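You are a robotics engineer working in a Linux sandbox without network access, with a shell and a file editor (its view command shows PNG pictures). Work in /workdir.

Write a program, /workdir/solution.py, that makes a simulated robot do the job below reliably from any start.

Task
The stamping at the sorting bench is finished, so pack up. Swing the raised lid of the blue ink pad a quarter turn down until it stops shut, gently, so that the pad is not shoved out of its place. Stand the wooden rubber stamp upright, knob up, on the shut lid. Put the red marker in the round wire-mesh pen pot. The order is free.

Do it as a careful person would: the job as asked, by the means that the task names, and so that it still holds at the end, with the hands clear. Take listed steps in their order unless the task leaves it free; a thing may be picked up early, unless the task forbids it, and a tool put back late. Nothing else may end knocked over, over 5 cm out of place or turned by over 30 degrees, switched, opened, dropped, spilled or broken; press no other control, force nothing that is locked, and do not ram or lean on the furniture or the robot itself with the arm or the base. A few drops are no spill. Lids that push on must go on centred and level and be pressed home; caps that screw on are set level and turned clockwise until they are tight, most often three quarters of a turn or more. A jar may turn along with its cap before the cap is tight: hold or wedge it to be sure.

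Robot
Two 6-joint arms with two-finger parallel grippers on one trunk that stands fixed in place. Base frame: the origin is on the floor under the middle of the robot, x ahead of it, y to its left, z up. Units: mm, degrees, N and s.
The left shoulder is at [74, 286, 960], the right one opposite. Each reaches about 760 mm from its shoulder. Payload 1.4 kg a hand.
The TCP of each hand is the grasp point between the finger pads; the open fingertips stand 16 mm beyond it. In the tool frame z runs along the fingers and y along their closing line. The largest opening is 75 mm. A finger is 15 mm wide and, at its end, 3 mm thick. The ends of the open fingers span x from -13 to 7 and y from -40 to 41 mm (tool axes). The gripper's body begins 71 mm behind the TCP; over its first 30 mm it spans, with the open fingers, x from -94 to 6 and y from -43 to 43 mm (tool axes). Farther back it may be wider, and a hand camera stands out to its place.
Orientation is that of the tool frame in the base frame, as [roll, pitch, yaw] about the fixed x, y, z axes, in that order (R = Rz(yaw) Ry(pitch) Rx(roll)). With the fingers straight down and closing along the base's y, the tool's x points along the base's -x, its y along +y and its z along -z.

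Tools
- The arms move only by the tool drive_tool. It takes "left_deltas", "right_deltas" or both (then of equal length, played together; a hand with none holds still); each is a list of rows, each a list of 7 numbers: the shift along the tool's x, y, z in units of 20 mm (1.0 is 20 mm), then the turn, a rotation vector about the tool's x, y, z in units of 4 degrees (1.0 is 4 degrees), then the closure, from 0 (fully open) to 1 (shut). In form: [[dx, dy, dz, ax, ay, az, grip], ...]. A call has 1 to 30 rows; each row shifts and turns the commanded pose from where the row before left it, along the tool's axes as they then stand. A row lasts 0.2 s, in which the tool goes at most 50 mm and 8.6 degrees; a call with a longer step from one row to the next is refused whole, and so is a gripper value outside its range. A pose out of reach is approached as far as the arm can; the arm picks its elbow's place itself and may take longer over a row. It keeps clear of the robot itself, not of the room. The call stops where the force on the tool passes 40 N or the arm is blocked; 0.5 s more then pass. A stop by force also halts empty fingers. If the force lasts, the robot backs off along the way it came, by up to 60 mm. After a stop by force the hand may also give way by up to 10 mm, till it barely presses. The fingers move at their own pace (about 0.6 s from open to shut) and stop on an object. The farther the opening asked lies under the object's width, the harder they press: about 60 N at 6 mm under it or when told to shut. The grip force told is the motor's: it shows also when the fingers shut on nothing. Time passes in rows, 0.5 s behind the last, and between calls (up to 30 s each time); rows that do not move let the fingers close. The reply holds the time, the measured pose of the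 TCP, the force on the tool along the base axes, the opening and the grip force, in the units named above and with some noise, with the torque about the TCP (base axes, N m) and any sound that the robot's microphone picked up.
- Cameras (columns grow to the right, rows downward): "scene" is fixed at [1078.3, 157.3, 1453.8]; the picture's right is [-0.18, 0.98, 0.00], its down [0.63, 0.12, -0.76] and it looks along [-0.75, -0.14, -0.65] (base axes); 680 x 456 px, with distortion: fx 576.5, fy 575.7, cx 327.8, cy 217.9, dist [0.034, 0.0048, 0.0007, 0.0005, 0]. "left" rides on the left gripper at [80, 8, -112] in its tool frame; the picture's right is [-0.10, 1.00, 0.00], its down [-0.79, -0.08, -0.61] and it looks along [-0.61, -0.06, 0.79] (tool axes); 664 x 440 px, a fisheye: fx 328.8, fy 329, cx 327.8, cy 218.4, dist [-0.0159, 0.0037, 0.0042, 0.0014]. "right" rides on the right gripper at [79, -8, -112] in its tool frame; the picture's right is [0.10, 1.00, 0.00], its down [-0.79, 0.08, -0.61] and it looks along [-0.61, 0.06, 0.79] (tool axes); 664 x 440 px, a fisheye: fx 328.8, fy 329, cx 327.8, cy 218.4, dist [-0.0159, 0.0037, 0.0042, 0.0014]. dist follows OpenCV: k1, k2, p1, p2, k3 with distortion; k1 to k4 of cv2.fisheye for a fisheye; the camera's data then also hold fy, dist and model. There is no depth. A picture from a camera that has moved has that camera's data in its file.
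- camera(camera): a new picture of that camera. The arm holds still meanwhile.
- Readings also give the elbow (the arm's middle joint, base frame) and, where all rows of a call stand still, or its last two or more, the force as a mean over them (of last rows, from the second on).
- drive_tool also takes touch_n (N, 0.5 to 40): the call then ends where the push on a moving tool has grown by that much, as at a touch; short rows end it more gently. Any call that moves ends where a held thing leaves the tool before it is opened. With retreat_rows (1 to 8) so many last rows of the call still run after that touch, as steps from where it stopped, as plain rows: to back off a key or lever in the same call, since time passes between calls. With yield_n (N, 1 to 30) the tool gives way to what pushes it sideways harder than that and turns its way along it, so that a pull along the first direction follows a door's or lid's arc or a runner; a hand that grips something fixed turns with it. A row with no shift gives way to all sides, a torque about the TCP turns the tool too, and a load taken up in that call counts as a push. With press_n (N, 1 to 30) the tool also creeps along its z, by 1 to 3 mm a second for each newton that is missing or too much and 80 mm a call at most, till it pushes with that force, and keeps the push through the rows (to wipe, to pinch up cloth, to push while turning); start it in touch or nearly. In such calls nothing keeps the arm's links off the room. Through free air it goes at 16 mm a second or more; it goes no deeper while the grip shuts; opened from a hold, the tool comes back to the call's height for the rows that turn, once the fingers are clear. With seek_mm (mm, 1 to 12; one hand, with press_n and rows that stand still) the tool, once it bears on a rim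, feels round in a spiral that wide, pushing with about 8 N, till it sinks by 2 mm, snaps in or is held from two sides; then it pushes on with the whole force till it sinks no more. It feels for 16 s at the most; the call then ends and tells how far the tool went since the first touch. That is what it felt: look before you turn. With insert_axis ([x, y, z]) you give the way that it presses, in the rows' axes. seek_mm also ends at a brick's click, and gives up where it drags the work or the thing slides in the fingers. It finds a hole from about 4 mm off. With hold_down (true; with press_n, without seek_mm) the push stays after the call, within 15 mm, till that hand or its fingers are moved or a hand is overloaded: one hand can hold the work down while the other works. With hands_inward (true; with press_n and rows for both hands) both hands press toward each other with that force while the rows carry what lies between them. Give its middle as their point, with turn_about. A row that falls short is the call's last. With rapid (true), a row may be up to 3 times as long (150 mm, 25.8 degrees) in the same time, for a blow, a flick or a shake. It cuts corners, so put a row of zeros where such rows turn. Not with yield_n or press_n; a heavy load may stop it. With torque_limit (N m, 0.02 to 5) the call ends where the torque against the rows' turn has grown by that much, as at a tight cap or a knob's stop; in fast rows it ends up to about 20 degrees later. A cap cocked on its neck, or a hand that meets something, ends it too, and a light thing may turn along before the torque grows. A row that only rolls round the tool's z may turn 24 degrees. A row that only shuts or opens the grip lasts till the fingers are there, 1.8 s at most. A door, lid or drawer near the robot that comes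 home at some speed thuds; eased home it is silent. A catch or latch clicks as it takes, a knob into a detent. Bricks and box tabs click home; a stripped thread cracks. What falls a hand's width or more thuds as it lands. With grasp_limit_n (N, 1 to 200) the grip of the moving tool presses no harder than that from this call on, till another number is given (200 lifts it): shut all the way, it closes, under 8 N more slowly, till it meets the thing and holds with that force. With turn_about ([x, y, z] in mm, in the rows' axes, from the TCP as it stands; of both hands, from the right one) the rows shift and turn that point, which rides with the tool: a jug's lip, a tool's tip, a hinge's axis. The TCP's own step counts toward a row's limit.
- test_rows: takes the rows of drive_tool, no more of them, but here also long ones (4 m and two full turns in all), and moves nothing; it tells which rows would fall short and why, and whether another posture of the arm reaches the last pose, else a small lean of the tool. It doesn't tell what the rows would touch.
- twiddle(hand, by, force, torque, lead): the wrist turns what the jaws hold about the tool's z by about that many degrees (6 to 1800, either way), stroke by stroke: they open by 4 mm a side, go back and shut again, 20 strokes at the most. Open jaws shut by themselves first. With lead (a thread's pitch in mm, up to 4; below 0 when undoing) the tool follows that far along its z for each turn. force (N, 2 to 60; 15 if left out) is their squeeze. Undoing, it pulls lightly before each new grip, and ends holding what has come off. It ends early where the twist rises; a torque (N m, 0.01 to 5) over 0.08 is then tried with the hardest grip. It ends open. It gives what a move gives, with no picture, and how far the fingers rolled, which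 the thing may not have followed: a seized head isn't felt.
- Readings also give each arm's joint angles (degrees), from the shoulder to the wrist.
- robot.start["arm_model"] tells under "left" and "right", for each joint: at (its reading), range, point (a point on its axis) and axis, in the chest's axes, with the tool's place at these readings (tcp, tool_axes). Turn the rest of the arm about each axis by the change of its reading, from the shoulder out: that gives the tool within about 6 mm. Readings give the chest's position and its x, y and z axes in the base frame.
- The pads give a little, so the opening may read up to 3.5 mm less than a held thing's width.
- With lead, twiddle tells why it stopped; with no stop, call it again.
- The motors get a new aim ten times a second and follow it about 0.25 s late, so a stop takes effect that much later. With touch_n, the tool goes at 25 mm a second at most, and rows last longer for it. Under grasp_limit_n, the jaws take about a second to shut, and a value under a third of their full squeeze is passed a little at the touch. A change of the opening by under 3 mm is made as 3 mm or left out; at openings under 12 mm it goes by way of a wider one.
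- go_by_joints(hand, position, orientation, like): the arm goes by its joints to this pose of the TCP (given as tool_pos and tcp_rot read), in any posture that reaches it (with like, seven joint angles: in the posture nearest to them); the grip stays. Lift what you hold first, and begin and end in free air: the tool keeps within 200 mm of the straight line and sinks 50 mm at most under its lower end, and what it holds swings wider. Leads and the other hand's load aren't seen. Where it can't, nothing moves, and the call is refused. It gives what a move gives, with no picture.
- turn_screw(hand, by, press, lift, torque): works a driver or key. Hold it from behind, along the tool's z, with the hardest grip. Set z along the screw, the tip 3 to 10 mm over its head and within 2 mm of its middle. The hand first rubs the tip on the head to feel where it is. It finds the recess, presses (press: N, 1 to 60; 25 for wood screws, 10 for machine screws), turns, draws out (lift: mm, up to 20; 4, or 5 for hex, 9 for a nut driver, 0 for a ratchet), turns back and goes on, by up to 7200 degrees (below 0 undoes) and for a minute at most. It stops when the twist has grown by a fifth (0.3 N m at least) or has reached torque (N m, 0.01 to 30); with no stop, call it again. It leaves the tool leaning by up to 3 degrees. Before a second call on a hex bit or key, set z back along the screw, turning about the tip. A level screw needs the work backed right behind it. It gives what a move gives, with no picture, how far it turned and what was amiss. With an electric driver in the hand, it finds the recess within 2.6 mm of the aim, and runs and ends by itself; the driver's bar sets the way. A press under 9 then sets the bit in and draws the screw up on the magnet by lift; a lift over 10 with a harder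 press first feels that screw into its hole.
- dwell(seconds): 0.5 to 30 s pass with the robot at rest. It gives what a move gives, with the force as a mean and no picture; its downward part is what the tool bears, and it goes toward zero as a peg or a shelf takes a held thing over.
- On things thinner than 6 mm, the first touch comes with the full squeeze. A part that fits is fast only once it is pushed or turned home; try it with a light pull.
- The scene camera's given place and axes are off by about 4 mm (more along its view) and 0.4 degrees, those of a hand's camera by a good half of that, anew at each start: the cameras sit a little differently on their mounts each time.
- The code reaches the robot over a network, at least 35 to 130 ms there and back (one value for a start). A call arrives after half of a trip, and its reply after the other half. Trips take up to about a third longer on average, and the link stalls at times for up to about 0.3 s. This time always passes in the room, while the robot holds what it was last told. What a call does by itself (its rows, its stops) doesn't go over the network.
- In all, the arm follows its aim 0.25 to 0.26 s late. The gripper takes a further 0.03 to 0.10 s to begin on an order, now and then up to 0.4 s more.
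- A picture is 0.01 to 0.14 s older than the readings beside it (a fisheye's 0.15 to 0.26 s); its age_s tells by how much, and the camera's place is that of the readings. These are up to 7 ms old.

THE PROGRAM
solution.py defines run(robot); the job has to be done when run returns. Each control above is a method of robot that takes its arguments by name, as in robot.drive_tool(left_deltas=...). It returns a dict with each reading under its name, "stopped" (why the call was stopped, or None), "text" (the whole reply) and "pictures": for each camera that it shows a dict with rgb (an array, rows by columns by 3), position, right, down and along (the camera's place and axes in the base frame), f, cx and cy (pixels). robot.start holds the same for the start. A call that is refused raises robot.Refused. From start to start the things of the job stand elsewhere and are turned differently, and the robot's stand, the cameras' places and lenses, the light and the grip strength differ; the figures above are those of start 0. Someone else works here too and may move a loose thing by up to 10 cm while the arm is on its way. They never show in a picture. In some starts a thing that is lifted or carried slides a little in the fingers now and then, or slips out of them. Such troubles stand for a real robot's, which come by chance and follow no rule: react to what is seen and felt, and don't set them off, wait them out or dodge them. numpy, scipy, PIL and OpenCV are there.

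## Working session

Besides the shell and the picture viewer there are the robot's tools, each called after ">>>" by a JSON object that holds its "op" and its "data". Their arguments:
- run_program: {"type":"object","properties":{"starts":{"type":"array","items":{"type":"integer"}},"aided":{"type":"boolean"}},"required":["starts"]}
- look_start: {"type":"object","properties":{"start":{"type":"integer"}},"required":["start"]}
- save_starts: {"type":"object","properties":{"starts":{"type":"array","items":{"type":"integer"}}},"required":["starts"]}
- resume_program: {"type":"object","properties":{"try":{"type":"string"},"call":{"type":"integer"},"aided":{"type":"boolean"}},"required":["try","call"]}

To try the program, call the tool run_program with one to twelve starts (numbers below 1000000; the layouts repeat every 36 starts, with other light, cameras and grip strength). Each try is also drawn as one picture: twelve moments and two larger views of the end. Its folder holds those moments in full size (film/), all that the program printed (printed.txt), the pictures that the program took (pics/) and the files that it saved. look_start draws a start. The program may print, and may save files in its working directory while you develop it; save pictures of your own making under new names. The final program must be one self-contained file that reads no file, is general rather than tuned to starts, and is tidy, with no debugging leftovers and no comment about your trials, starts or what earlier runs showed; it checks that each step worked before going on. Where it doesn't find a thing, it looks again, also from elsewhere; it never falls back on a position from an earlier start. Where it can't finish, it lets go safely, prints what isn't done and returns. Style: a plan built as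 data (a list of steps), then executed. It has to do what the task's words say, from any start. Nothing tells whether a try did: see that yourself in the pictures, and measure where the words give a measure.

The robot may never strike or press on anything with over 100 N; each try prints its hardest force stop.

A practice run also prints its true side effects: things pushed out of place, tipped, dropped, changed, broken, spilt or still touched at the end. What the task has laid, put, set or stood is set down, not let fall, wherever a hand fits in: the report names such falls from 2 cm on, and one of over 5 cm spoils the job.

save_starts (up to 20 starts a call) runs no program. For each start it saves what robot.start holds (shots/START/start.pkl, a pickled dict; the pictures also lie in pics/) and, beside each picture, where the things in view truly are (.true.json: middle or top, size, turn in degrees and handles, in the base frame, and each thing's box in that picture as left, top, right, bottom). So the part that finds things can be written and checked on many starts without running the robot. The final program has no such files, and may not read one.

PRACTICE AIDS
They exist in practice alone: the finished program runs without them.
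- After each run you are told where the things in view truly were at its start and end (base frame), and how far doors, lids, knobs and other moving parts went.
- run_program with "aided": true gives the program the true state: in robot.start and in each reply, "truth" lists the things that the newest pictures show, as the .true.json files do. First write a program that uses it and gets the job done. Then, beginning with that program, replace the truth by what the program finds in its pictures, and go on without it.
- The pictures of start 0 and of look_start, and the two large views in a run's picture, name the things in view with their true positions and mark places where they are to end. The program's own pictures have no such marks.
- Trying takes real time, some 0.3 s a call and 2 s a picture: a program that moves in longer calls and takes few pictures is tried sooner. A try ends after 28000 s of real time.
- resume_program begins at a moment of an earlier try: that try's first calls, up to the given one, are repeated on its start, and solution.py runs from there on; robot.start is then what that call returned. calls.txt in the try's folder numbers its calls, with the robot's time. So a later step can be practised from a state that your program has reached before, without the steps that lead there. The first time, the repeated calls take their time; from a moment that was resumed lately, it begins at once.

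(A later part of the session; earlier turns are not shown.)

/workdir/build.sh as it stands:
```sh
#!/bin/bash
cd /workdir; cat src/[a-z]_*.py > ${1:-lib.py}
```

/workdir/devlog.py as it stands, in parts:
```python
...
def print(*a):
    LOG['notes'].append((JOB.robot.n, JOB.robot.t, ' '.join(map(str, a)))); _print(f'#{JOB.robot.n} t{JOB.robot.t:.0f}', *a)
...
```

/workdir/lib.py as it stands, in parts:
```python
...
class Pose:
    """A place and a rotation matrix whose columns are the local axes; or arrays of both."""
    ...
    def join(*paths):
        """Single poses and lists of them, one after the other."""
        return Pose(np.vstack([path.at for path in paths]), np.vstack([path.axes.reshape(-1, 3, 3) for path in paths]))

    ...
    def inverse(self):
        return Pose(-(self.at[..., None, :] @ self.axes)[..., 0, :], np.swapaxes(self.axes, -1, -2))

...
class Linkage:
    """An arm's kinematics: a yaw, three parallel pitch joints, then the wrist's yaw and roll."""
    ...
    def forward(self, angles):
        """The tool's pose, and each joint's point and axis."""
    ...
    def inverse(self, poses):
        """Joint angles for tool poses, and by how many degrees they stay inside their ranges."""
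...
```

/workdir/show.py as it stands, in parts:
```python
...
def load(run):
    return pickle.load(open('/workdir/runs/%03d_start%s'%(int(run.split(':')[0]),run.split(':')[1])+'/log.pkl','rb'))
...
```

```bash
cd /workdir && cat src/e_plan.py
```

```text
# ---------------------------------------------------------------- planning

BENCH, BARRED = "bench", 1000.0
CLUTTER_HEIGHT, ROUTE_LIFTS = 70.0, (0, 25, 55, 95, 150)
ROBOT_FRONT = np.array([450 * Y, -450 * Y, 250 * X])
PUSH_RADIUS, PUSH_START = 52.0, OPEN_PAD.lid_angle + 42
LIFT_ANGLES = np.linspace(186, 75, 25)
GOAL, ENTRY = 0, 1


class Things(dict):
    """The last sighting of each thing, by name."""

    def __missing__(self, name):
        raise Setback(f"the {name} was not found")


class Area:
    """The convex hull of points, seen from above."""

    def __init__(self, points):
        self.edges = ConvexHull(np.vstack(points)[:, :2]).equations

    def beyond(self, points):
        return (points[..., :2] @ self.edges[:, :2].T + self.edges[:, 2]).max(-1)


def grid(*values):
    return [column.ravel() for column in np.meshgrid(*(np.asarray(v, float) for v in values), indexing="ij")]


def heading_of(direction):
    return np.degrees(np.arctan2(direction[1], direction[0]))


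def tip_depth(axes):
    """How far the fingertips reach below the TCP."""
    return -(axes[..., 2, :] @ (FINGERTIP * [1, 0, 1]).T).min(-1)


def tips_at(points, axes):
    """Tool poses with the fingertips' ends over the points, and their lowest corners level with them."""
    return Pose(points - axes @ [0, 0, 16.0] * [1, 1, 0] + tip_depth(axes)[..., None] * Z, axes)


def stances(bearing):
    """The choices for the tool's axes where only the fingertips matter, and a cost for each."""
    swing, pitch, roll = grid(range(-60, 61, 20), range(0, 61, 10), range(-90, 91, 30))
    return hand_axes(bearing + swing, pitch, roll), np.square(pitch / 45) + np.square(swing / 120) + np.square(roll / 120)


def cheapest(plans, what):
    """The first item of each plan is its cost."""
    plan = min(plans, key=lambda plan: plan[0], default=[np.inf])
    if plan[0] >= BARRED:
        raise Setback(f"there is no free way to {what}")
    return plan[1:]


class Planner:
    """Rates an arm's poses by how near they come to its joints' ends, to the things around and to what has failed."""

    def __init__(self, arm, things, other_arm=()):
        self.arm, self.things = arm, things
        self.robot = TRUNK + [Ball(ball[:3], ball[3] + 8) for ball in other_arm]
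        seen = [*things.values(), arm.load.origin] if arm.load else things.values()
        corners = [thing.place + (thing.shape.span + 40) * turn(Z, range(0, 360, 45)) @ X for thing in seen]
        self.among_things, self.uncluttered = Area(corners or [ROBOT_FRONT]), Area([*corners, ROBOT_FRONT])

    def clearance(self, balls, but=()):
        points = balls[..., :3]
        gaps = [solid.distance(points) for solid in self.robot]
        if BENCH not in but:
            gaps.append(points[..., 2] - BENCH_Z)
        for name, thing in self.things.items():
            if name not in but:
                gaps += [solid.distance(thing.pose.inner(points)) for solid in thing.shape.solids]
        return (np.min(gaps, axis=0) - balls[..., 3]).min(-1)

    def trespass(self, balls):
        """How deep balls dip into the clutter that may stand beyond the things of the job."""
        depths = np.minimum(self.uncluttered.beyond(balls), BENCH_Z + CLUTTER_HEIGHT - balls[..., 2])
        return np.maximum(depths + balls[..., 3], 0).max(-1)

    def strain(self, poses, opening, touching=(), load=None):
        """A cost for each pose, BARRED or more where it won't do. Only fingertips and load may near what is named."""
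        angles, slack = self.arm.linkage.inverse(self.arm.as_read(poses))
        cost, able = np.square(np.maximum(16 - slack, 0) / 7) + BARRED * (slack < 1.5), slack > -1
        cost[~able] += BARRED
        failures = sum(np.linalg.norm(poses.axes - axes, axis=(-2, -1)) < 0.45 for axes in self.arm.axes_at_setbacks)
        cost += np.maximum(failures - 1, 0)
        if not able.any():
            return cost
        hand, links = self.arm.linkage.balls(angles[able], opening)
        held = (load.shape.name,) if load else ()
        gaps = [self.clearance(hand[:, :2 * TIP_BALLS], (*touching, *held)), self.clearance(hand[:, 2 * TIP_BALLS:], held),
                self.clearance(links[:, 4:], held),
                np.linalg.norm(links[..., :3] - hand[:, -1:, :3], axis=-1).min(-1) - links[0, 0, 3] - hand[0, -1, 3]]
        if load:
            burden = carried(poses[able], load.balls)
            gaps.append(self.clearance(burden, (*touching, *held)))
            cost[able] += np.square(np.maximum(self.among_things.beyond(burden.mean(1)) + 30, 0) / 30)
        gaps = np.array(gaps)
        cost[able] += np.square(np.maximum(28 - gaps, 0) / 12).sum(0) + BARRED * (gaps.min(0) < 1)
        cost[able] += np.square(self.trespass(hand) / 15)
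        return cost

    def route(self, end, opening):
        """A fine path to a pose: straight or by the joints, as low as is safe."""
        start, linkage, shares = self.arm.pose, self.arm.linkage, np.linspace(0, 1, 25)
        options = []
        for rise, fall, by_joints in product(ROUTE_LIFTS, ROUTE_LIFTS, (False, True)):
            a, b = start.shifted(rise * Z), end.shifted(fall * Z)
            ends = linkage.inverse(Pose.join(a, b))[0]
            across = linkage.forward(ends[0] + np.outer(shares, ends[1] - ends[0]))[0] if by_joints else a.toward(b, shares)
            path = Pose.join(start.toward(a, shares[:-1:4]), across, b.toward(end, shares[4::4]))
            costs = self.strain(path, opening, (), self.arm.load)
            gone, left = (separation(path, pose) for pose in (start, end))
            excess = costs - np.maximum(costs[0] * (gone < 90), costs[-1] * (left < 12))
            if abs(np.diff(linkage.inverse(path)[0], axis=0)).max() < 25:
                options.append((2 * excess.max() + (rise + fall) / 60 + 0.4 * by_joints, path))
        return cheapest(options, f"move the {self.arm.side} hand")[0]

    def vantage(self, near, thing):
        """The cost and the pose, close to the one given and with its axes, from which the hand sees a thing best."""
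        x, y, z = grid(np.arange(-140, 141, 20), np.arange(-140, 141, 20), np.arange(0, 121, 20))
        opening = self.arm.width if self.arm.load else OPEN
        poses, lens = near.shifted(np.column_stack([x, y, z])), self.arm.lens(opening, self.arm.load)
        lens.blind = cv2.dilate(lens.blind.astype(np.uint8), np.ones((31, 31))) > 0
        outline = thing.shape.template(thing.pose.inner((near @ lens.camera).at), 12).points
        points = poses.inverse().outer(thing.pose.outer(outline))
        sight = lens.camera.inner(points.mean(1))
        cost = 8 * (1 - lens.sees(points).mean(1)) + (np.hypot(x, y) + z) / 100 + 3 * (1 - unit(sight)[:, 2])
        cost += np.maximum(185 - np.linalg.norm(sight, axis=1), 0) / 25 + np.linalg.norm(poses.at - self.arm.pose.at, axis=1) / 500
        best = np.argsort(cost)[:400]
        cost = cost[best] + self.strain(poses[best], opening, (), self.arm.load)
        return cost.min(), poses[best[cost.argmin()]]

    def without_lid(self):
        return Planner(self.arm, {**self.things, Pad.name: self.things[Pad.name]._replace(shape=SHUT_PAD)})

    def push(self):
        """The cost and the tool's axes of the best way to swing the lid shut."""
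        pad = self.things[Pad.name]
        axes, cost = stances(heading_of(pad.place - self.arm.base))
        path = push_path(pad.pose, axes, np.linspace(PUSH_START, 0, 6))
        cost += self.without_lid().strain(path, 0, (Pad.name, BENCH)).max(1) + self.strain(path[:, 0], 0, (Pad.name,))
        cost += self.strain(path[:, 0].shifted(50 * Z), 0)
        flanks = FLANKS @ np.swapaxes(axes, 1, 2)
        overhang = np.max(flanks @ -pad.pose.axes[:, 1] / np.maximum(flanks[..., 2], 1), axis=1)
        cost += 1.5 * np.square(np.maximum(overhang, 0))
        return cost.min(), axes[cost.argmin()]

    def hold(self):
        """The cost and the tool's axes of the best way to hold the pad down."""
        pad = self.things[Pad.name]
        axes, cost = stances(heading_of(pad.place - self.arm.base))
        cost += self.strain(hold_pose(pad.pose, axes), 0, (Pad.name, BENCH))
        return cost.min(), axes[cost.argmin()]

    def lift(self, holder):
        """The cost of the best way to raise a flat lid, the tool's axes for it, and those of the arm that holds the pad."""
        pad, linkage = self.things[Pad.name], self.arm.linkage
        axes, cost = stances(heading_of(pad.place - self.arm.base))
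        paths, overhang = lift_path(pad.pose, axes[:, None], Pad.WIDTH)[:, ::8], nose(axes, -pad.pose.axes[:, 1])[1]
        cost += self.without_lid().strain(paths, 0, (Pad.name, BENCH)).max(1) + 40 * np.square(overhang) + BARRED * (overhang > 0.6)
        plans = [(np.inf, None, None)]
        for i in np.argsort(cost)[:24:4]:
            if cost[i] < BARRED:
                swept = np.concatenate(linkage.balls(linkage.inverse(paths[i])[0], 0), axis=1).reshape(-1, 4)
                hold_cost, hold_axes = Planner(holder, {**self.things, Pad.name: pad._replace(shape=OPEN_PAD)}, swept).hold()
                plans.append((cost[i] + hold_cost, axes[i], hold_axes))
        return min(plans, key=lambda plan: plan[0])

    def set_down(self, errand, load, as_held=False):
        """The cost and the number of the best of an errand's goals for a load, or of those that need little turning."""
        goals, entries, cost = errand.goals(self.things)
        hands = goals @ load.pose.inverse()
        cost = cost + BARRED * (hands.axes[:, 2, 2] > -np.cos(np.radians(errand.lean)))
        if as_held:
            turns = angle_between(hands, self.arm.pose)
            cost = cost + np.square(turns / 20) + BARRED * (turns > 40)
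        cost = cost + self.strain(entries @ load.pose.inverse(), errand.free, (errand.target,), load)
        able = cost < BARRED
        if able.any():
            cost[able] += self.strain(hands[able], errand.free, (errand.target, BENCH), load)
            cost[able] += self.strain(hands[able].backed(45), errand.free, (errand.name,)) / 2
            cost[able] += angle_between(goals[able], load.origin.pose) / 120
        return cost.min(), cost.argmin()

    def carry(self, errand):
        """The cost of the best way to run an errand, and the number of its grasp."""
        thing = self.things[errand.name]
        grasps, cost = errand.grasps(thing.pose)
        cost = cost + self.strain(grasps, errand.wide, (errand.name, BENCH))
        cost += self.strain(grasps.shifted(45 * Z), errand.wide, (errand.name,))
        best = np.inf, 0
        for i in np.argsort(cost)[:120]:
            if cost[i] >= min(best[0] - 1, BARRED):
                break
            held = grasps[i].inverse() @ thing.pose
            best = min(best, (cost[i] + self.set_down(errand, Load(thing, held, held))[0], i))
        return best


def round_hinge(pad, height, radius, angles):
    """Points on an arc about the hinge's line, at angles that count like the lid's."""
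    angles = np.radians(angles)[:, None]
    return pad.outer([0, Pad.HALF_WIDTH, height] + radius * (np.sin(angles) * Z - np.cos(angles) * Y))


def push_path(pad, axes, angles):
    """Tool poses that take the shut fingertips over the back of the lid, for each choice of axes and each angle."""
    return tips_at(round_hinge(pad, Pad.TOP, PUSH_RADIUS, angles), axes[..., None, :, :])


def nose(axes, ahead):
    """The fingertips' corner that first meets a low wall ahead, from the TCP, and how steeply the fingers overhang it."""
    corners = FINGERTIP @ np.swapaxes(axes, -1, -2)
    low = corners[..., 2] < corners[..., 2].min(-1, keepdims=True) + 5
    first = np.take_along_axis(corners, np.where(low, corners @ ahead, -np.inf).argmax(-1)[..., None, None], -2)
    rest = np.concatenate([corners, (FLANKS + 16 * Z) @ np.swapaxes(axes, -1, -2)], -2) - first
    return first[..., 0, :], np.max(rest @ ahead / np.maximum(rest[..., 2], 1), axis=-1)


def lift_path(pad, axes, radius):
    """Tool poses that take that corner round the hinge, from the far wall of a flat lid."""
    corners = round_hinge(pad, Pad.HINGE_Z, radius, LIFT_ANGLES)
    return Pose(corners - nose(axes, -pad.axes[:, 1])[0] * [1, 1, 0] + tip_depth(axes)[..., None] * Z, axes)


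def hold_pose(pad, axes):
    return tips_at(pad.outer([0, -16, Pad.FELT_Z]), axes)


# The choices for taking a thing: tool poses and a cost for each.

def stamp_grasps(stamp):
    """Round the knob and square to the stem, a little deep; no deeper than the bench lets the fingertips go."""
    heading, pitch = grid(range(0, 360, 15), range(-30, 61, 10))
    axes, knob = hand_axes(heading, pitch), stamp.outer(Stamp.KNOB)
    at = knob + 4 * axes[:, :, 2] + 7 * axes[:, :, 0]
    at[:, 2] = np.maximum(at[:, 2], BENCH_Z + 1 + tip_depth(axes))
    skew = abs(axes[:, :, 1] @ stamp.axes[:, 2])
    return Pose(at, axes), np.square(pitch / 45) + (pitch < 0) + 40 * np.square(skew) + BARRED * (skew > 0.25)


def marker_grasps(marker):
    """Across the barrel near either end, with the fingertips on the bench."""
    along, pitch, flip = grid([24, 34, 44, 78, 112], np.arange(-40, 41, 5), [0, 180])
    axes = hand_axes(heading_of(marker.axes[:, 2]) + flip, pitch)
    at = marker.outer(np.outer(along, Z)) - 11 * axes[:, :, 2]
    at[:, 2] = BENCH_Z + tip_depth(axes)
    return Pose(at, axes), np.square(pitch / 45) + np.minimum(abs(along - 34) / 30, 1)


# The choices for setting it down: its poses there, those from which it is lowered, and a cost for each.

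def on_lid(things):
    """The stamp upright in the middle of the lid, best with its block along the pad."""
    yaw = np.arange(0, 360, 15.0)
    goals = things[Pad.name].pose @ Pose(Pad.TOP * Z, turn(Z, yaw))
    return goals, goals.shifted(25 * Z), 3 * np.square(np.sin(np.radians(yaw)))


def in_pot(things):
    """The marker on the pot's floor, either end down and near upright; it enters by the middle of the rim."""
    lean, bearing, spin, flip = grid([0, 9, 18], range(0, 360, 45), range(0, 360, 15), [0, 1])
    lean, bearing, spin, flip = (column[(lean > 0) | (bearing == 0)] for column in (lean, bearing, spin, flip))
    pot, axes = things[Pot.name].pose.at, turn(Z, bearing) @ turn(Y, lean) @ turn(Z, spin)
    ends = Pose(np.outer(flip, Z) * Marker.LENGTH, turn(X, 180 * flip))
    feet = pot + 4 * Z - axes[:, :, 2] * [1, 1, 0] * Pot.HEIGHT / 2
    return Pose(feet, axes) @ ends, Pose(pot + (Pot.HEIGHT + 24) * Z, axes) @ ends, np.square(lean / 14)


def on_bench(things, origin, near):
    """A thing as it lay but shifted and turned, on the bench between the other things, best near a given place."""
    places = [origin.place] + [thing.place for name, thing in things.items() if name != origin.shape.name]
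    spots = np.array([origin.place] + [(a + b + c) / 3 for a, b, c in combinations_with_replacement(places, 3)]) * [1, 1, 0]
    spot, yaw = grid(range(len(spots)), range(0, 360, 45))
    spots = spots[spot.astype(int)]
    goals = Pose(spots, turn(Z, yaw)) @ origin.pose.shifted(-origin.place * [1, 1, 0])
    return goals, goals.shifted(35 * Z), np.hypot(*(spots - near)[:, :2].T) / 50


# How a thing is taken and where it goes: how far the hand may lean and still see that place, the openings
# to take it and to let it go, its width in the grip, and the ways it may lie once it has been handled.
Errand = namedtuple("Errand", "name grasps target goals lean wide free width forms")
MARKER_TO_POT = Errand(Marker.name, marker_grasps, Pot.name, in_pot, 180, 44.0, 36.0, (8.0, 19.0), [MARKER])
STAMP_TO_LID = Errand(Stamp.name, stamp_grasps, Pad.name, on_lid, 68, 66.0, 56.0, (24.0, 37.0), [STAMP, STAMP_ON_SIDE, STAMP_ON_END])
ERRANDS = {errand.name: errand for errand in (MARKER_TO_POT, STAMP_TO_LID)}
```

```bash
cd /workdir && export OMP_NUM_THREADS=1 OPENBLAS_NUM_THREADS=1 && python show.py 43:5 moves 88 115 | cut -c1-260; cat runs/043_start5/printed.txt | tail -30
```

```text
88 195.7 l 6 attempt/do/raise_lid [443.9, -57.5, 789.8] lag [-13.8, -17.2, 4.6] 4.0 F [-3, -2, 2] w 0.0  
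89 198.6 l 11 attempt/do/raise_lid [489.0, -34.5, 794.5] lag [0.6, 0.4, 4.7] 0.3 F [-4, 2, 1] w 0.0  
90 199.4 l 1 attempt/do/raise_lid [489.4, -34.8, 795.2] lag [0.4, -0.3, 0.7] 0.2 F [1, -1, -1] w 0.0  
91 201.8 l 9 attempt/do/raise_lid [505.5, -27.0, 827.7] lag [-2.7, 1.0, -12.5] 1.5 F [1, 0, -2] w 0.0  
92 203.6 l 6 raise_lid/retire/withdraw [506.6, -27.0, 881.7] lag [-1.6, 1.0, -10.5] 1.4 F [-1, 0, -2] w 0.0  
93 210.5 l 30 raise_lid/retire/travel [409.3, 431.6, 979.8] lag [5.1, -2.1, -2.4] 0.7 F [4, 0, 1] w 0.0  
94 214.7 l 18 raise_lid/retire/travel [237.2, 507.4, 1021.3] lag [3.6, 0.5, 1.1] 0.7 F [4, 4, 4] w 0.0  
95 217.9 r 12 attempt/do/raise_lid [538.7, -45.3, 747.2] lag [2.2, 1.8, 3.3] 1.0 F [11, 3, -1] w 0.0  
96 219.9 r 9 attempt/do/raise_lid [547.2, -41.5, 772.0] lag [-10.3, -3.0, -20.2] 1.3 F [5, 1, -3] w 0.0  {'right hand out of reach, approached as far as the arm can': "row 7 (row 7: the arm can't take that pose from this posture; short by 6.0 mm and 0.0 degree
97 221.7 r 10 raise_lid/retire/withdraw [555.2, -38.5, 824.5] lag [-2.3, 0.0, -59.7] 2.2 F [-2, -2, 3] w 0.0  {'right hand out of reach, approached as far as the arm can': "row 5 (row 5: the arm can't take that pose from this posture; short by 9.0 mm and 0.0 d
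98 224.3 r 10 raise_lid/retire/withdraw [551.1, -41.5, 766.1] lag [-4.1, -3.0, -58.4] 1.0 F [9, 2, -1] w 0.0  
99 225.7 r 4 attempt/do/withdraw [544.1, -42.9, 779.0] lag [-11.1, -4.4, -77.5] 0.5 F [5, 1, -1] w 0.0  
100 228.9 r 13 attempt/do/withdraw [548.0, -36.9, 744.4] lag [3.9, 6.0, -34.6] 4.1 F [-1, 0, 7] w 0.0  
101 232.1 r 13 attempt/do/withdraw [531.6, -46.9, 810.7] lag [-12.5, -4.0, -80.3] 1.3 F [7, 2, -3] w 0.0  
102 235.4 r 14 attempt/do/withdraw [524.9, -48.6, 749.1] lag [-6.7, -1.7, -61.6] 0.9 F [-5, -2, 3] w 0.0  
103 238.6 r 13 attempt/do/withdraw [519.5, -51.5, 841.3] lag [-12.1, -4.6, -81.4] 1.1 F [0, 0, -3] w 0.0  
104 242.0 r 14 attempt/do/withdraw [514.1, -53.2, 780.4] lag [-5.4, -1.7, -60.9] 1.1 F [0, 0, 3] w 0.0  
105 244.2 r 8 attempt/do/withdraw [508.4, -55.3, 832.7] lag [-11.1, -3.8, -80.6] 1.1 F [1, 0, -2] w 0.0  
106 247.6 r 14 attempt/do/withdraw [502.2, -57.1, 770.1] lag [-6.2, -1.8, -62.6] 1.0 F [-2, 0, 2] w 0.0  
107 250.2 r 10 attempt/do/withdraw [497.5, -59.6, 844.9] lag [-10.9, -4.3, -79.8] 1.0 F [-1, 0, -2] w 0.0  
108 253.6 r 14 attempt/do/withdraw [491.5, -61.2, 782.4] lag [-6.0, -1.6, -62.5] 0.9 F [-3, 0, 1] w 0.0  
109 255.7 r 8 do/retire/withdraw [485.2, -63.9, 837.4] lag [-12.3, -4.3, -79.5] 1.1 F [-7, -1, -1] w 0.0  
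110 259.2 r 14 do/retire/withdraw [479.4, -65.3, 775.1] lag [-5.8, -1.4, -62.3] 0.9 F [-1, 1, 2] w 0.0  
111 261.8 r 10 do/retire/withdraw [472.1, -68.2, 849.2] lag [-13.1, -4.3, -80.2] 1.1 F [-2, 0, -3] w 0.0  
112 265.2 r 14 do/retire/withdraw [466.5, -69.4, 786.0] lag [-5.6, -1.2, -63.2] 1.0 F [2, 0, 1] w 0.0  
  lid180 pad0 tip x-8 r71 a163 lag[-2,4,-8]
  lid180 pad0 tip x-7 r65 a144 lag[-1,4,-6]
  lid180 pad0 tip x-7 r69 a132 lag[1,1,3]
  lid180 pad0 tip x-9 r57 a112 lag[1,1,4]
1 # 9 lid 180.0 pad [0. 0.] 0.0
left z [-0.61, 0.08, -0.79] y [-0.72, -0.46, 0.52] 
  lid178 pad-2 tip x-5 r78 a184 lag[0,21,3]
  lid170 pad-3 tip x-5 r77 a176 lag[-3,20,-9]
  lid158 pad-3 tip x-4 r76 a166 lag[-6,20,-7]
  lid144 pad-5 tip x-2 r75 a155 lag[-9,21,-3]
  lid126 pad-5 tip x-1 r73 a138 lag[-12,19,5]
  lid78 pad-5 tip x6 r54 a93 lag[0,-1,5]
#98 t224 setback: the right arm stopped short: it lags far behind
#100 t229 setback: the right arm stopped short: it lags far behind
#102 t235 setback: the right arm stopped short: it lags far behind
#104 t242 setback: the right arm stopped short: it lags far behind
#106 t248 setback: the right arm stopped short: it lags far behind
#108 t254 setback: the right arm stopped short: it lags far behind
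#110 t259 setback: the right arm stopped short: it lags far behind
#112 t265 setback: the right arm stopped short: it lags far behind
Traceback (most recent call last):
  File "solution.py", line 1612, in run
    try: _run(_Spy(robot))
         ~~~~^^^^^^^^^^^^^
  File "solution.py", line 1649, in _exp
    _truth_things(job); n = job.robot.n; job.attempt([(Job.raise_lid,)]); job.park(); b = _state(job)
                                                                          ~~~~~~~~^^
  File "solution.py", line 1157, in park
    raise Setback("the hands are not clear of the bench")
<run_path>.Setback: the hands are not clear of the bench
```

```bash
cd /workdir && cat devlog.py && cat show.py | head -60 && cat > v/oor.py <<'EOF'
import pickle,glob,sys,numpy as np
for f in sorted(glob.glob('runs/0[234]*/log.pkl')):
    try: L=pickle.load(open(f,'rb'))
    except Exception as e: print(f,e); continue
    n=0
    for i,e in enumerate(L):
        s=repr({k:v for k,v in e.items() if k!='pictures'}) if isinstance(e,dict) else repr(e)
        if 'out of reach' in s: n+=1
    if n: print(f,n)
EOF
grep -l "out of reach" runs/0*/calls.txt | head -30
```

```text
# ======== development only
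import pickle, time, traceback, sys
LOG = dict(views=[], moves=[], notes=[])
def _pp(p): return (np.array(p.at), np.array(p.axes))
def _sn(shape): return [k for k in 'OPEN_PAD FLAT_PAD SHUT_PAD MARKER POT FULL_POT STAMP STAMP_ON_LID STAMP_ON_SIDE STAMP_ON_END'.split() if globals()[k] is shape][0]
def _where(): return [f.name for f in traceback.extract_stack() if f.name in Job.__dict__ or f.name in ('lower', 'settle', 'grip')]
def _sg(s): return s and (_sn(s.shape), _pp(s.pose), s.score, s.tilt, s.sag)
class _Spy:
    def __init__(s, robot):
        s.robot, s.start, s.Refused, s.n, s.t = robot, robot.start, robot.Refused, 0, 0
        if 'left' not in s.start['pictures']: s.start = dict(s.start, pictures={c: s.camera(camera=c)['pictures'][c] for c in ('left', 'right')})
    def camera(s, **k):
        s.n += 1; r = s.robot.camera(**k); s.last = r; s.t = r.get('t', s.t); return r
    def drive_tool(s, **k):
        s.n += 1; r = s.robot.drive_tool(**k); s.t = r['t']
        side = 'left' if 'left_deltas' in k else 'right'
        a = [x for x in JOB.arms if x.side == side][0]; aim = a.aim
        for row in k[side + '_deltas']: aim = aim @ Pose(np.array(row[:3]) * 20, Rotation.from_rotvec(np.array(row[3:6]) * 4, degrees=True).as_matrix())
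        LOG['moves'].append(dict(n=s.n, t=r['t'], side=side, aim=_pp(aim), rows=len(k[side + '_deltas']), pos=r[side + '_tool_pos'], rot=r[side + '_tcp_rot'], F=r[side + '_contact_force'], T=r[side + '_wrist_torque'],
            w=r[side + '_gripper_width'], g=r[side + '_grasp_force'], q=r[side + '_joint angles'], stopped=r['stopped'], where=_where(),
            extra={k: v for k, v in r.items() if not k.startswith(('left_', 'right_', 'right joints', 'left joints', 'chest')) and k not in ('text', 't', 'stopped', 'truth', 'pictures')}))
        return r
    def __getattr__(s, n): return getattr(s.robot, n)
_init = Job.__init__
def _i(self, robot):
    global JOB; JOB = self; _init(self, robot)
Job.__init__ = _i
_view = Job.view
def _v(self, arm=None):
    v = _view(self, arm)
    p = dict(v.picture); p['rgb'] = cv2.imencode('.png', np.asarray(p['rgb'], np.uint8))[1]
    v.entry = dict(n=self.robot.n, t=self.robot.t, cam=arm.side if arm else 'scene', picture=p, tcp=v.tcp, camera=_pp(v.camera), likeliest=v.likeliest, blind=np.packbits(v.blind), truth=self.robot.last.get('truth'), finds=[], notes=[],
        arms={a.side: dict(reading=_pp(a.reading), pose=_pp(a.pose), tilt=a.tilt, sag=a.sag, width=a.width, angles=a.angles, load=a.load and (_sn(a.load.shape), _pp(a.load.pose), _pp(a.load.grasped))) for a in self.arms},
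        things={n: _sg(s) for n, s in self.things.items()}, where=_where())
    LOG['views'].append(v.entry); return v
Job.view = _v
def _wrap(name):
    f = getattr(View, name)
    def w(self, *a):
        r = f(self, *a)
        if hasattr(self, 'entry'):
            if name == 'area': self.entry['notes'].append(f'area {r:.0f}')
            else:
                old = a[0] if name == 'find_again' else None
                self.entry['finds'].append(dict(kind=name, old=_sg(old), new=_sg(r[0] if name == 'find_any' and r else r or None), camera=_pp(self.camera), tcp=self.tcp, share=old and self.share_seen(old.shape, old.pose), offset=old and r and r.offset(old), all=self._all)); 
        self._all = []
        return r
    setattr(View, name, w)
for _n in ('find_again', 'find_any', 'area'): _wrap(_n)
_find = View.find
def _f(self, *a):
    r = _find(self, *a); self._all = getattr(self, '_all', []) + [_sg(x) for x in r]; return r
View.find = _f
_print = print
def print(*a):
    LOG['notes'].append((JOB.robot.n, JOB.robot.t, ' '.join(map(str, a)))); _print(f'#{JOB.robot.n} t{JOB.robot.t:.0f}', *a)
_run = run
def run(robot):
    try: _run(_Spy(robot))
    except Exception: traceback.print_exc(file=sys.stdout)
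    finally: pickle.dump(LOG, open('log.pkl', 'wb'))
"""show.py RUN:START moves [from to] | views [n,...] [scale] | finds"""
from dev import *
import glob, lib
def load(run):
    return pickle.load(open('/workdir/runs/%03d_start%s'%(int(run.split(':')[0]),run.split(':')[1])+'/log.pkl','rb'))
def pic(e):
    p=dict(e['picture']); p['rgb']=cv2.imdecode(p['rgb'],1); return p
def blind(e,p): return np.unpackbits(e['blind'])[:p['rgb'].shape[0]*p['rgb'].shape[1]].reshape(p['rgb'].shape[:2]).astype(bool)
def mkview(e,mask=True):
    p=pic(e); v=View(p)
    if 'camera' in e: v.camera=Pose(*e['camera']); v.likeliest=e['likeliest']
    v.tcp=e['tcp']
    if mask: v.blind=blind(e,p)
    return v
def sg(x): return x and Sighting(getattr(lib,x[0]),Pose(*x[1]),*x[2:])
def seen_pose(tcp,s):
    """pose in the frame of the view's (uncorrected) camera"""
    if tcp is None: return s.pose
    return Pose(tcp+s.tilt.T@(s.pose.at+s.sag*Z-tcp),s.tilt.T@s.pose.axes)
def render(e,gain=1.3,marks=True):
    p=pic(e); im=np.clip(p['rgb'][:,:,::-1]*gain,0,255).astype(np.uint8).copy()
    if not marks: return im
    cs,_=cv2.findContours(blind(e,p).astype(np.uint8),cv2.RETR_LIST,cv2.CHAIN_APPROX_NONE); cv2.drawContours(im,cs,-1,(255,0,255),1)
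    def dots(v,sh,pose,col):
        t=sh.template(pose.inner(v.camera.at),3.5)
        for a,b in zip(*v.project(pose.outer(t.points))): cv2.circle(im,(int(round(a)),int(round(b))),1,col,-1)
    for f in e['finds']:
        v=Lens(p,Pose(*f['camera']))
        if f['new']: s=sg(f['new']); dots(v,s.shape,seen_pose(f['tcp'],s),(0,255,0))
        elif f['old']: s=sg(f['old']); dots(v,s.shape,s.pose,(0,0,255))
    for side,a in e['arms'].items():
        if a['load']: dots(Lens(p,Pose(*e['camera'])),getattr(lib,a['load'][0]),Pose(*a['pose'])@Pose(*a['load'][1]),(0,255,255))
    return im
def tr(e): return {t['name']:t for t in e['truth'] or []} if not isinstance(e['truth'],dict) else e['truth']
np.set_printoptions(legacy="1.25")
if __name__=='__main__':
    L=load(sys.argv[1])
    if sys.argv[2]=='moves':
        lo,hi=(map(int,sys.argv[3:5]) if len(sys.argv)>3 else (0,9999))
        for m in L['moves']:
            if lo<=m['n']<=hi:
                R=Rotation.from_euler('xyz',m['rot'],degrees=True).as_matrix()
                print(m['n'],m['t'],m['side'][0],m['rows'],'/'.join(m['where'][-3:]),m['pos'],'lag',(m['pos']-m['aim'][0]).round(1).tolist(),f"{np.linalg.norm(turn_vector(R@m['aim'][1].T)):.1f}",'F',np.round(m['F']).astype(int).tolist(),'w',m['w'],m['stopped'] or '',m['extra'] or '')
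    elif sys.argv[2]=='finds':
        lo,hi=(map(int,sys.argv[3:5]) if len(sys.argv)>3 else (0,9999))
        for e in L['views']:
            if lo<=e['n']<=hi:
                for f in e['finds']:
                    best={}
                    for x in f['all']: best[x[0]]=max(best.get(x[0],-9),x[2])
                    s=sg(f['new'])
                    print(e['n'],e['cam'],'/'.join(e['where'][-2:]),f['kind'][5:],f['old'] and f['old'][0],'share',f['share'] and round(f['share'],2),'->',s and (f['new'][0],s.place.round().astype(int).tolist(),round(s.score,2),'tilt',round(np.linalg.norm(turn_vector(s.tilt)),1),'sag',round(s.sag,1)),'off',f['offset'] and round(f['offset']),{k:round(v,2) for k,v in best.items()},e['notes'] or '')
    else:
        ns=eval(sys.argv[3]) if len(sys.argv)>3 and sys.argv[3] else None
        E=[e for e in L['views'] if ns is None or e['n'] in ns]
        sc=float(sys.argv[4]) if len(sys.argv)>4 else (0.5 if len(E)>9 else 0.75 if len(E)>4 else 1)
        sheet([render(e,marks=sys.argv[2]=='views') for e in E],'v/s.png',cols=4 if sc<=0.5 else 3 if sc<1 else 2,scale=sc,labels=[f"{e['n']} {e['cam']} {(e['where'] or [''])[-1]}" for e in E]); print([e['n'] for e in E])
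```

```bash
cd /workdir && export OMP_NUM_THREADS=1 OPENBLAS_NUM_THREADS=1 && cat > v/oor.py <<'EOF'
import pickle,glob,sys,numpy as np, collections
keys=collections.Counter()
for f in sorted(glob.glob('runs/0[234]*/log.pkl')):
    try: L=pickle.load(open(f,'rb'))
    except Exception as e: continue
    M=L['moves']
    for i,m in enumerate(M):
        for k in m.get('extra',{}): keys[k]+=1
        ks=[k for k in m.get('extra',{}) if 'reach' in k]
        if ks: print(f[5:-8],m['n'],'/'.join(m['where'][-3:]),m['pos'],'lag',(m['pos']-m['aim'][0]).round(0).tolist(),np.round(m['q']).astype(int).tolist(),m['extra'][ks[0]][:150])
print(keys)
EOF
python v/oor.py | cut -c1-330
```

```text
034_start9 43 attempt/do/raise_lid [505.8, -80.9, 899.0] lag [0.0, 0.0, -3.0] [37, 70, 0, 15, 73, 93, 74] row 4 (row 4: the arm can't take that pose from this posture; short by 9.0 mm and 0.0 degrees)
036_start16 102 raise_lid/retire/withdraw [595.0, -81.1, 857.4] lag [-4.0, 1.0, -25.0] [27, 80, 0, 17, 40, 65, 40] row 9 (row 9: the arm is stretched; short by 9.0 mm and 0.0 degrees)
037_start14 127 do/set_down/let_go [537.4, -237.3, 850.3] lag [-2.0, -2.0, -38.0] [16, 67, 0, 33, 88, 101, -82] row 2 (row 2: joint 4 at its end (1 is at the shoulder); short by 8.0 mm and 0.0 degrees)
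039_start29 79 do/set_down/let_go [519.8, 216.0, 914.8] lag [-1.0, -1.0, -24.0] [-10, 64, 0, 53, 87, 29, 64] row 3 (row 3: joint 4 at its end (1 is at the shoulder); short by 9.0 mm and 0.0 degrees)
042_start9 83 raise_lid/retire/travel [498.6, -72.5, 882.6] lag [265.0, -579.0, -138.0] [38, 70, 0, 19, 74, 95, 74] row 1 (row 1: the arm can't take that pose from this posture; short by 10.0 mm and 0.0 degrees)
042_start9 84 attempt/do/withdraw [500.7, -76.2, 889.2] lag [204.0, -446.0, -99.0] [38, 71, 0, 15, 75, 95, 75] row 2 (row 2: the arm can't take that pose from this posture; short by 6.0 mm and 0.0 degrees)
042_start9 85 attempt/do/withdraw [499.1, -78.4, 887.4] lag [135.0, -301.0, -68.0] [38, 71, 0, 15, 75, 95, 75] row 2 (row 2: the arm can't take that pose from this posture; short by 6.0 mm and 0.0 degrees)
042_start9 86 attempt/do/withdraw [498.2, -80.3, 886.2] lag [59.0, -135.0, -31.0] [38, 71, 0, 15, 75, 95, 75] row 2 (row 2: the arm can't take that pose from this posture; short by 6.0 mm and 0.0 degrees)
042_start9 87 attempt/do/withdraw [498.0, -83.5, 884.0] lag [-0.0, -3.0, -2.0] [39, 72, 0, 14, 74, 95, 75] row 2 (row 2: the arm can't take that pose from this posture; short by 4.0 mm and 0.0 degrees)
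042_start9 88 park/retire/travel [495.3, -83.8, 884.0] lag [261.0, -591.0, -137.0] [39, 72, 0, 14, 75, 95, 75] row 1 (row 1: the arm can't take that pose from this posture; short by 8.0 mm and 0.0 degrees)
043_start5 96 attempt/do/raise_lid [547.2, -41.5, 772.0] lag [-10.0, -3.0, -20.0] [17, 85, 0, 18, 62, 51, -6] row 7 (row 7: the arm can't take that pose from this posture; short by 6.0 mm and 0.0 degrees)
043_start5 97 raise_lid/retire/withdraw [555.2, -38.5, 824.5] lag [-2.0, 0.0, -60.0] [17, 81, 0, 16, 66, 51, -6] row 5 (row 5: the arm can't take that pose from this posture; short by 9.0 mm and 0.0 degrees)
043_start9 85 raise_lid/retire/withdraw [501.9, -72.5, 877.1] lag [1.0, 1.0, -1.0] [38, 70, 0, 19, 73, 96, 74] row 4 (row 4: the arm can't take that pose from this posture; short by 6.0 mm and 0.0 degrees)
Counter({'stops so far': 106, 'heard': 31, 'left hand out of reach, approached as far as the arm can': 10, 'stopped in row 1 (right hand)': 7, 'right hand out of reach, approached as far as the arm can': 3, 'stopped in row 3 (right hand)': 1, 'stopped in row 16 (left hand)': 1, 'stopped in row 8 (left hand)': 1, 'stopped in row 
```

```bash
cd /workdir && export OMP_NUM_THREADS=1 OPENBLAS_NUM_THREADS=1 && ./build.sh && cat replay.py | head -50 && ls shots | head -50 | tr '\n' ' ' && cat > v/ik.py <<'EOF'
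import sys; sys.path.insert(0,'/workdir')
import pickle,glob,numpy as np
from lib import *
np.set_printoptions(precision=2,suppress=True,linewidth=200)
for f in sorted(glob.glob('runs/03[79]*/log.pkl'))+sorted(glob.glob('runs/04[23]*/log.pkl')):
    st=int(f.split('start')[1].split('/')[0])
    S=pickle.load(open(f'shots/{st}/start.pkl','rb'))
    L=pickle.load(open(f,'rb'))
    out=[]
    for side in ('left','right'):
        K=Linkage(S,side); M=[m for m in L['moves'] if m['side']==side]
        if not M: continue
        P=Pose([m['pos'] for m in M],Rotation.from_euler('xyz',[m['rot'] for m in M],degrees=True).as_matrix())
        q=np.array([m['q'] for m in M])[:,K.JOINTS]
        F=K.forward(q)[0]
        A=Pose([m['aim'][0] for m in M],[m['aim'][1] for m in M]); qa,sl=K.inverse(A)
        B=K.forward(qa)[0]
        ok=sl>0
        out.append(f"{side[0]} fk err {np.linalg.norm(F.at-P.at,axis=1).max():.1f} roundtrip {np.linalg.norm(B.at-A.at,axis=1)[ok].max():.2f} min slack {np.sort(sl)[:3]}")
    print(f[5:-8],*out)
print(K.range)
EOF
python v/ik.py
```

```text
"""state(RUN:START, n): a Job as it stood after call n"""
from show import *
class Fake:
    def __init__(s, i): s.start = pickle.load(open(f'/workdir/shots/{i%36}/start.pkl','rb')); s.Refused = ValueError
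def state(run, n):
    L = load(run); job = Job(Fake(int(run.split(':')[1])))
    e = ([e for e in L['views'] if e['n'] > n] + L['views'][-1:])[0]
    for k, s in e['things'].items(): job.things[k] = sg(s)
    for a in job.arms:
        d = e['arms'][a.side]; a.tilt, a.sag, a.reading, a.width, a.angles = d['tilt'], d['sag'], Pose(*d['reading']), d['width'], d['angles']
        if d['load']: a.load = Load(Sighting(getattr(lib, d['load'][0]), ORIGIN), Pose(*d['load'][2]), Pose(*d['load'][1]))
        ms = [m for m in L['moves'] if m['side'] == a.side and m['n'] <= n]
        if ms:
            m = ms[-1]; a.read({f'{a.side}_tcp_rot': m['rot'], f'{a.side}_tool_pos': m['pos'], f'{a.side}_joint angles': m['q'], f'{a.side}_gripper_width': m['w']}); a.aim = Pose(*m['aim']); job.last = a if m['n'] == n else getattr(job, 'last', a)
    job.arm = job.last
    return job
0 1 10 11 12 13 14 15 16 17 18 19 2 20 21 22 23 24 25 26 27 28 29 3 30 31 32 33 34 35 4 5 6 7 8 9 037_start14 l fk err 1.2 roundtrip 0.10 min slack [15.   15.47 17.52] r fk err 0.9 roundtrip 0.16 min slack [-90.     0.76   6.38]
037_start15 l fk err 0.2 roundtrip 0.02 min slack [17.58] r fk err 0.9 roundtrip 0.02 min slack [12.47 13.94 15.84]
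037_start19 l fk err 0.8 roundtrip 0.10 min slack [12.95 15.39 15.79] r fk err 1.1 roundtrip 0.08 min slack [ 9.71 12.45 13.58]
037_start20 l fk err 0.5 roundtrip 0.01 min slack [17.59] r fk err 0.7 roundtrip 0.09 min slack [10.68 13.49 14.11]
037_start24 l fk err 1.2 roundtrip 0.09 min slack [13.51 13.52 13.54] r fk err 1.0 roundtrip 0.07 min slack [10.61 13.   13.43]
037_start32 l fk err 1.0 roundtrip 0.11 min slack [13.22 13.78 16.05] r fk err 1.0 roundtrip 0.03 min slack [12.24 15.31 15.61]
039_start0 l fk err 0.8 roundtrip 0.10 min slack [ 7.76 10.66 13.78] r fk err 1.1 roundtrip 0.13 min slack [10.75 13.49 13.83]
039_start1 l fk err 1.3 roundtrip 0.14 min slack [13.89 14.05 14.38] r fk err 0.8 roundtrip 0.12 min slack [15.86 17.63 27.22]
039_start2 l fk err 0.9 roundtrip 0.11 min slack [14.26 14.41 14.73] r fk err 1.1 roundtrip 0.13 min slack [14.08 14.89 16.08]
039_start27 l fk err 0.8 roundtrip 0.14 min slack [12.29 12.44 12.61] r fk err 0.8 roundtrip 0.11 min slack [15.93 16.8  17.34]
039_start28 l fk err 1.3 roundtrip 0.15 min slack [17.22 17.6  19.77] r fk err 1.1 roundtrip 0.05 min slack [15.36 17.59 19.18]
039_start29 l fk err 0.9 roundtrip 0.13 min slack [-4.66  0.77  2.34] r fk err 0.8 roundtrip 0.13 min slack [ 3.71 14.64 15.14]
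039_start3 l fk err 0.8 roundtrip 0.11 min slack [14.31 14.92 17.57] r fk err 1.1 roundtrip 0.17 min slack [11.39 11.5  14.83]
039_start30 l fk err 1.0 roundtrip 0.12 min slack [12.47 13.23 13.42] r fk err 0.8 roundtrip 0.08 min slack [ 9.12 11.66 12.06]
039_start31 l fk err 0.9 roundtrip 0.08 min slack [15.22 15.47 16.53] r fk err 0.8 roundtrip 0.15 min slack [13.09 14.23 14.42]
039_start33 l fk err 0.9 roundtrip 0.13 min slack [13.75 14.28 17.6 ] r fk err 0.8 roundtrip 0.12 min slack [ 7.81 15.68 15.77]
039_start34 l fk err 1.1 roundtrip 0.09 min slack [1.56 4.85 5.98] r fk err 0.9 roundtrip 0.11 min slack [ 9.75 11.92 15.93]
039_start35 l fk err 1.3 roundtrip 0.12 min slack [11.36 14.79 15.54] r fk err 0.9 roundtrip 0.10 min slack [11.55 13.71 15.1 ]
042_start0 l fk err 1.1 roundtrip 0.12 min slack [14.07 17.62 19.12] r fk err 0.6 roundtrip 0.10 min slack [13.39 15.   17.62]
042_start12 l fk err 0.9 roundtrip 0.12 min slack [7.96 9.58 9.74] r fk err 0.8 roundtrip 0.12 min slack [-2.23  1.17  7.65]
042_start16 l fk err 0.9 roundtrip 0.14 min slack [1.22 1.86 2.15] r fk err 1.1 roundtrip 0.13 min slack [ 4.92 10.33 11.85]
042_start19 l fk err 1.0 roundtrip 0.13 min slack [ 3.47  5.88 10.4 ] r fk err 1.3 roundtrip 0.08 min slack [ 9.16 10.83 17.57]
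042_start5 l fk err 0.9 roundtrip 0.07 min slack [2.05 3.72 4.1 ] r fk err 0.7 roundtrip 0.05 min slack [15.57 17.41 17.61]
042_start9 l fk err 1.0 roundtrip 0.16 min slack [-5.55 -5.19 -0.95] r fk err 1.0 roundtrip 0.06 min slack [17.59 17.59 18.69]
043_start0 l fk err 1.0 roundtrip 0.14 min slack [11.84 14.16 14.16] r fk err 0.9 roundtrip 0.10 min slack [14.56 14.56 14.63]
043_start12 l fk err 1.0 roundtrip 0.09 min slack [16.18 16.75 17.59] r fk err 0.8 roundtrip 0.11 min slack [ 8.47 15.51 17.36]
043_start16 l fk err 1.1 roundtrip 0.14 min slack [2.41 2.83 3.38] r fk err 0.9 roundtrip 0.13 min slack [ 4.67 10.08 12.36]
043_start19 l fk err 1.0 roundtrip 0.11 min slack [-90.    -0.99   2.18] r fk err 1.0 roundtrip 0.08 min slack [17.57 17.57 17.57]
043_start5 l fk err 1.1 roundtrip 0.08 min slack [10.14 11.79 13.4 ] r fk err 0.8 roundtrip 0.08 min slack [-90. -90. -90.]
043_start9 l fk err 1.1 roundtrip 0.16 min slack [-90.    -4.86  -0.93] r fk err 0.9 roundtrip 0.06 min slack [17.59 17.59 17.59]
[[-148.  173.]
 [ -88.  118.]
 [   2.  175.]
 [ -88.   88.]
 [   2.  178.]
 [-118.  118.]]
```

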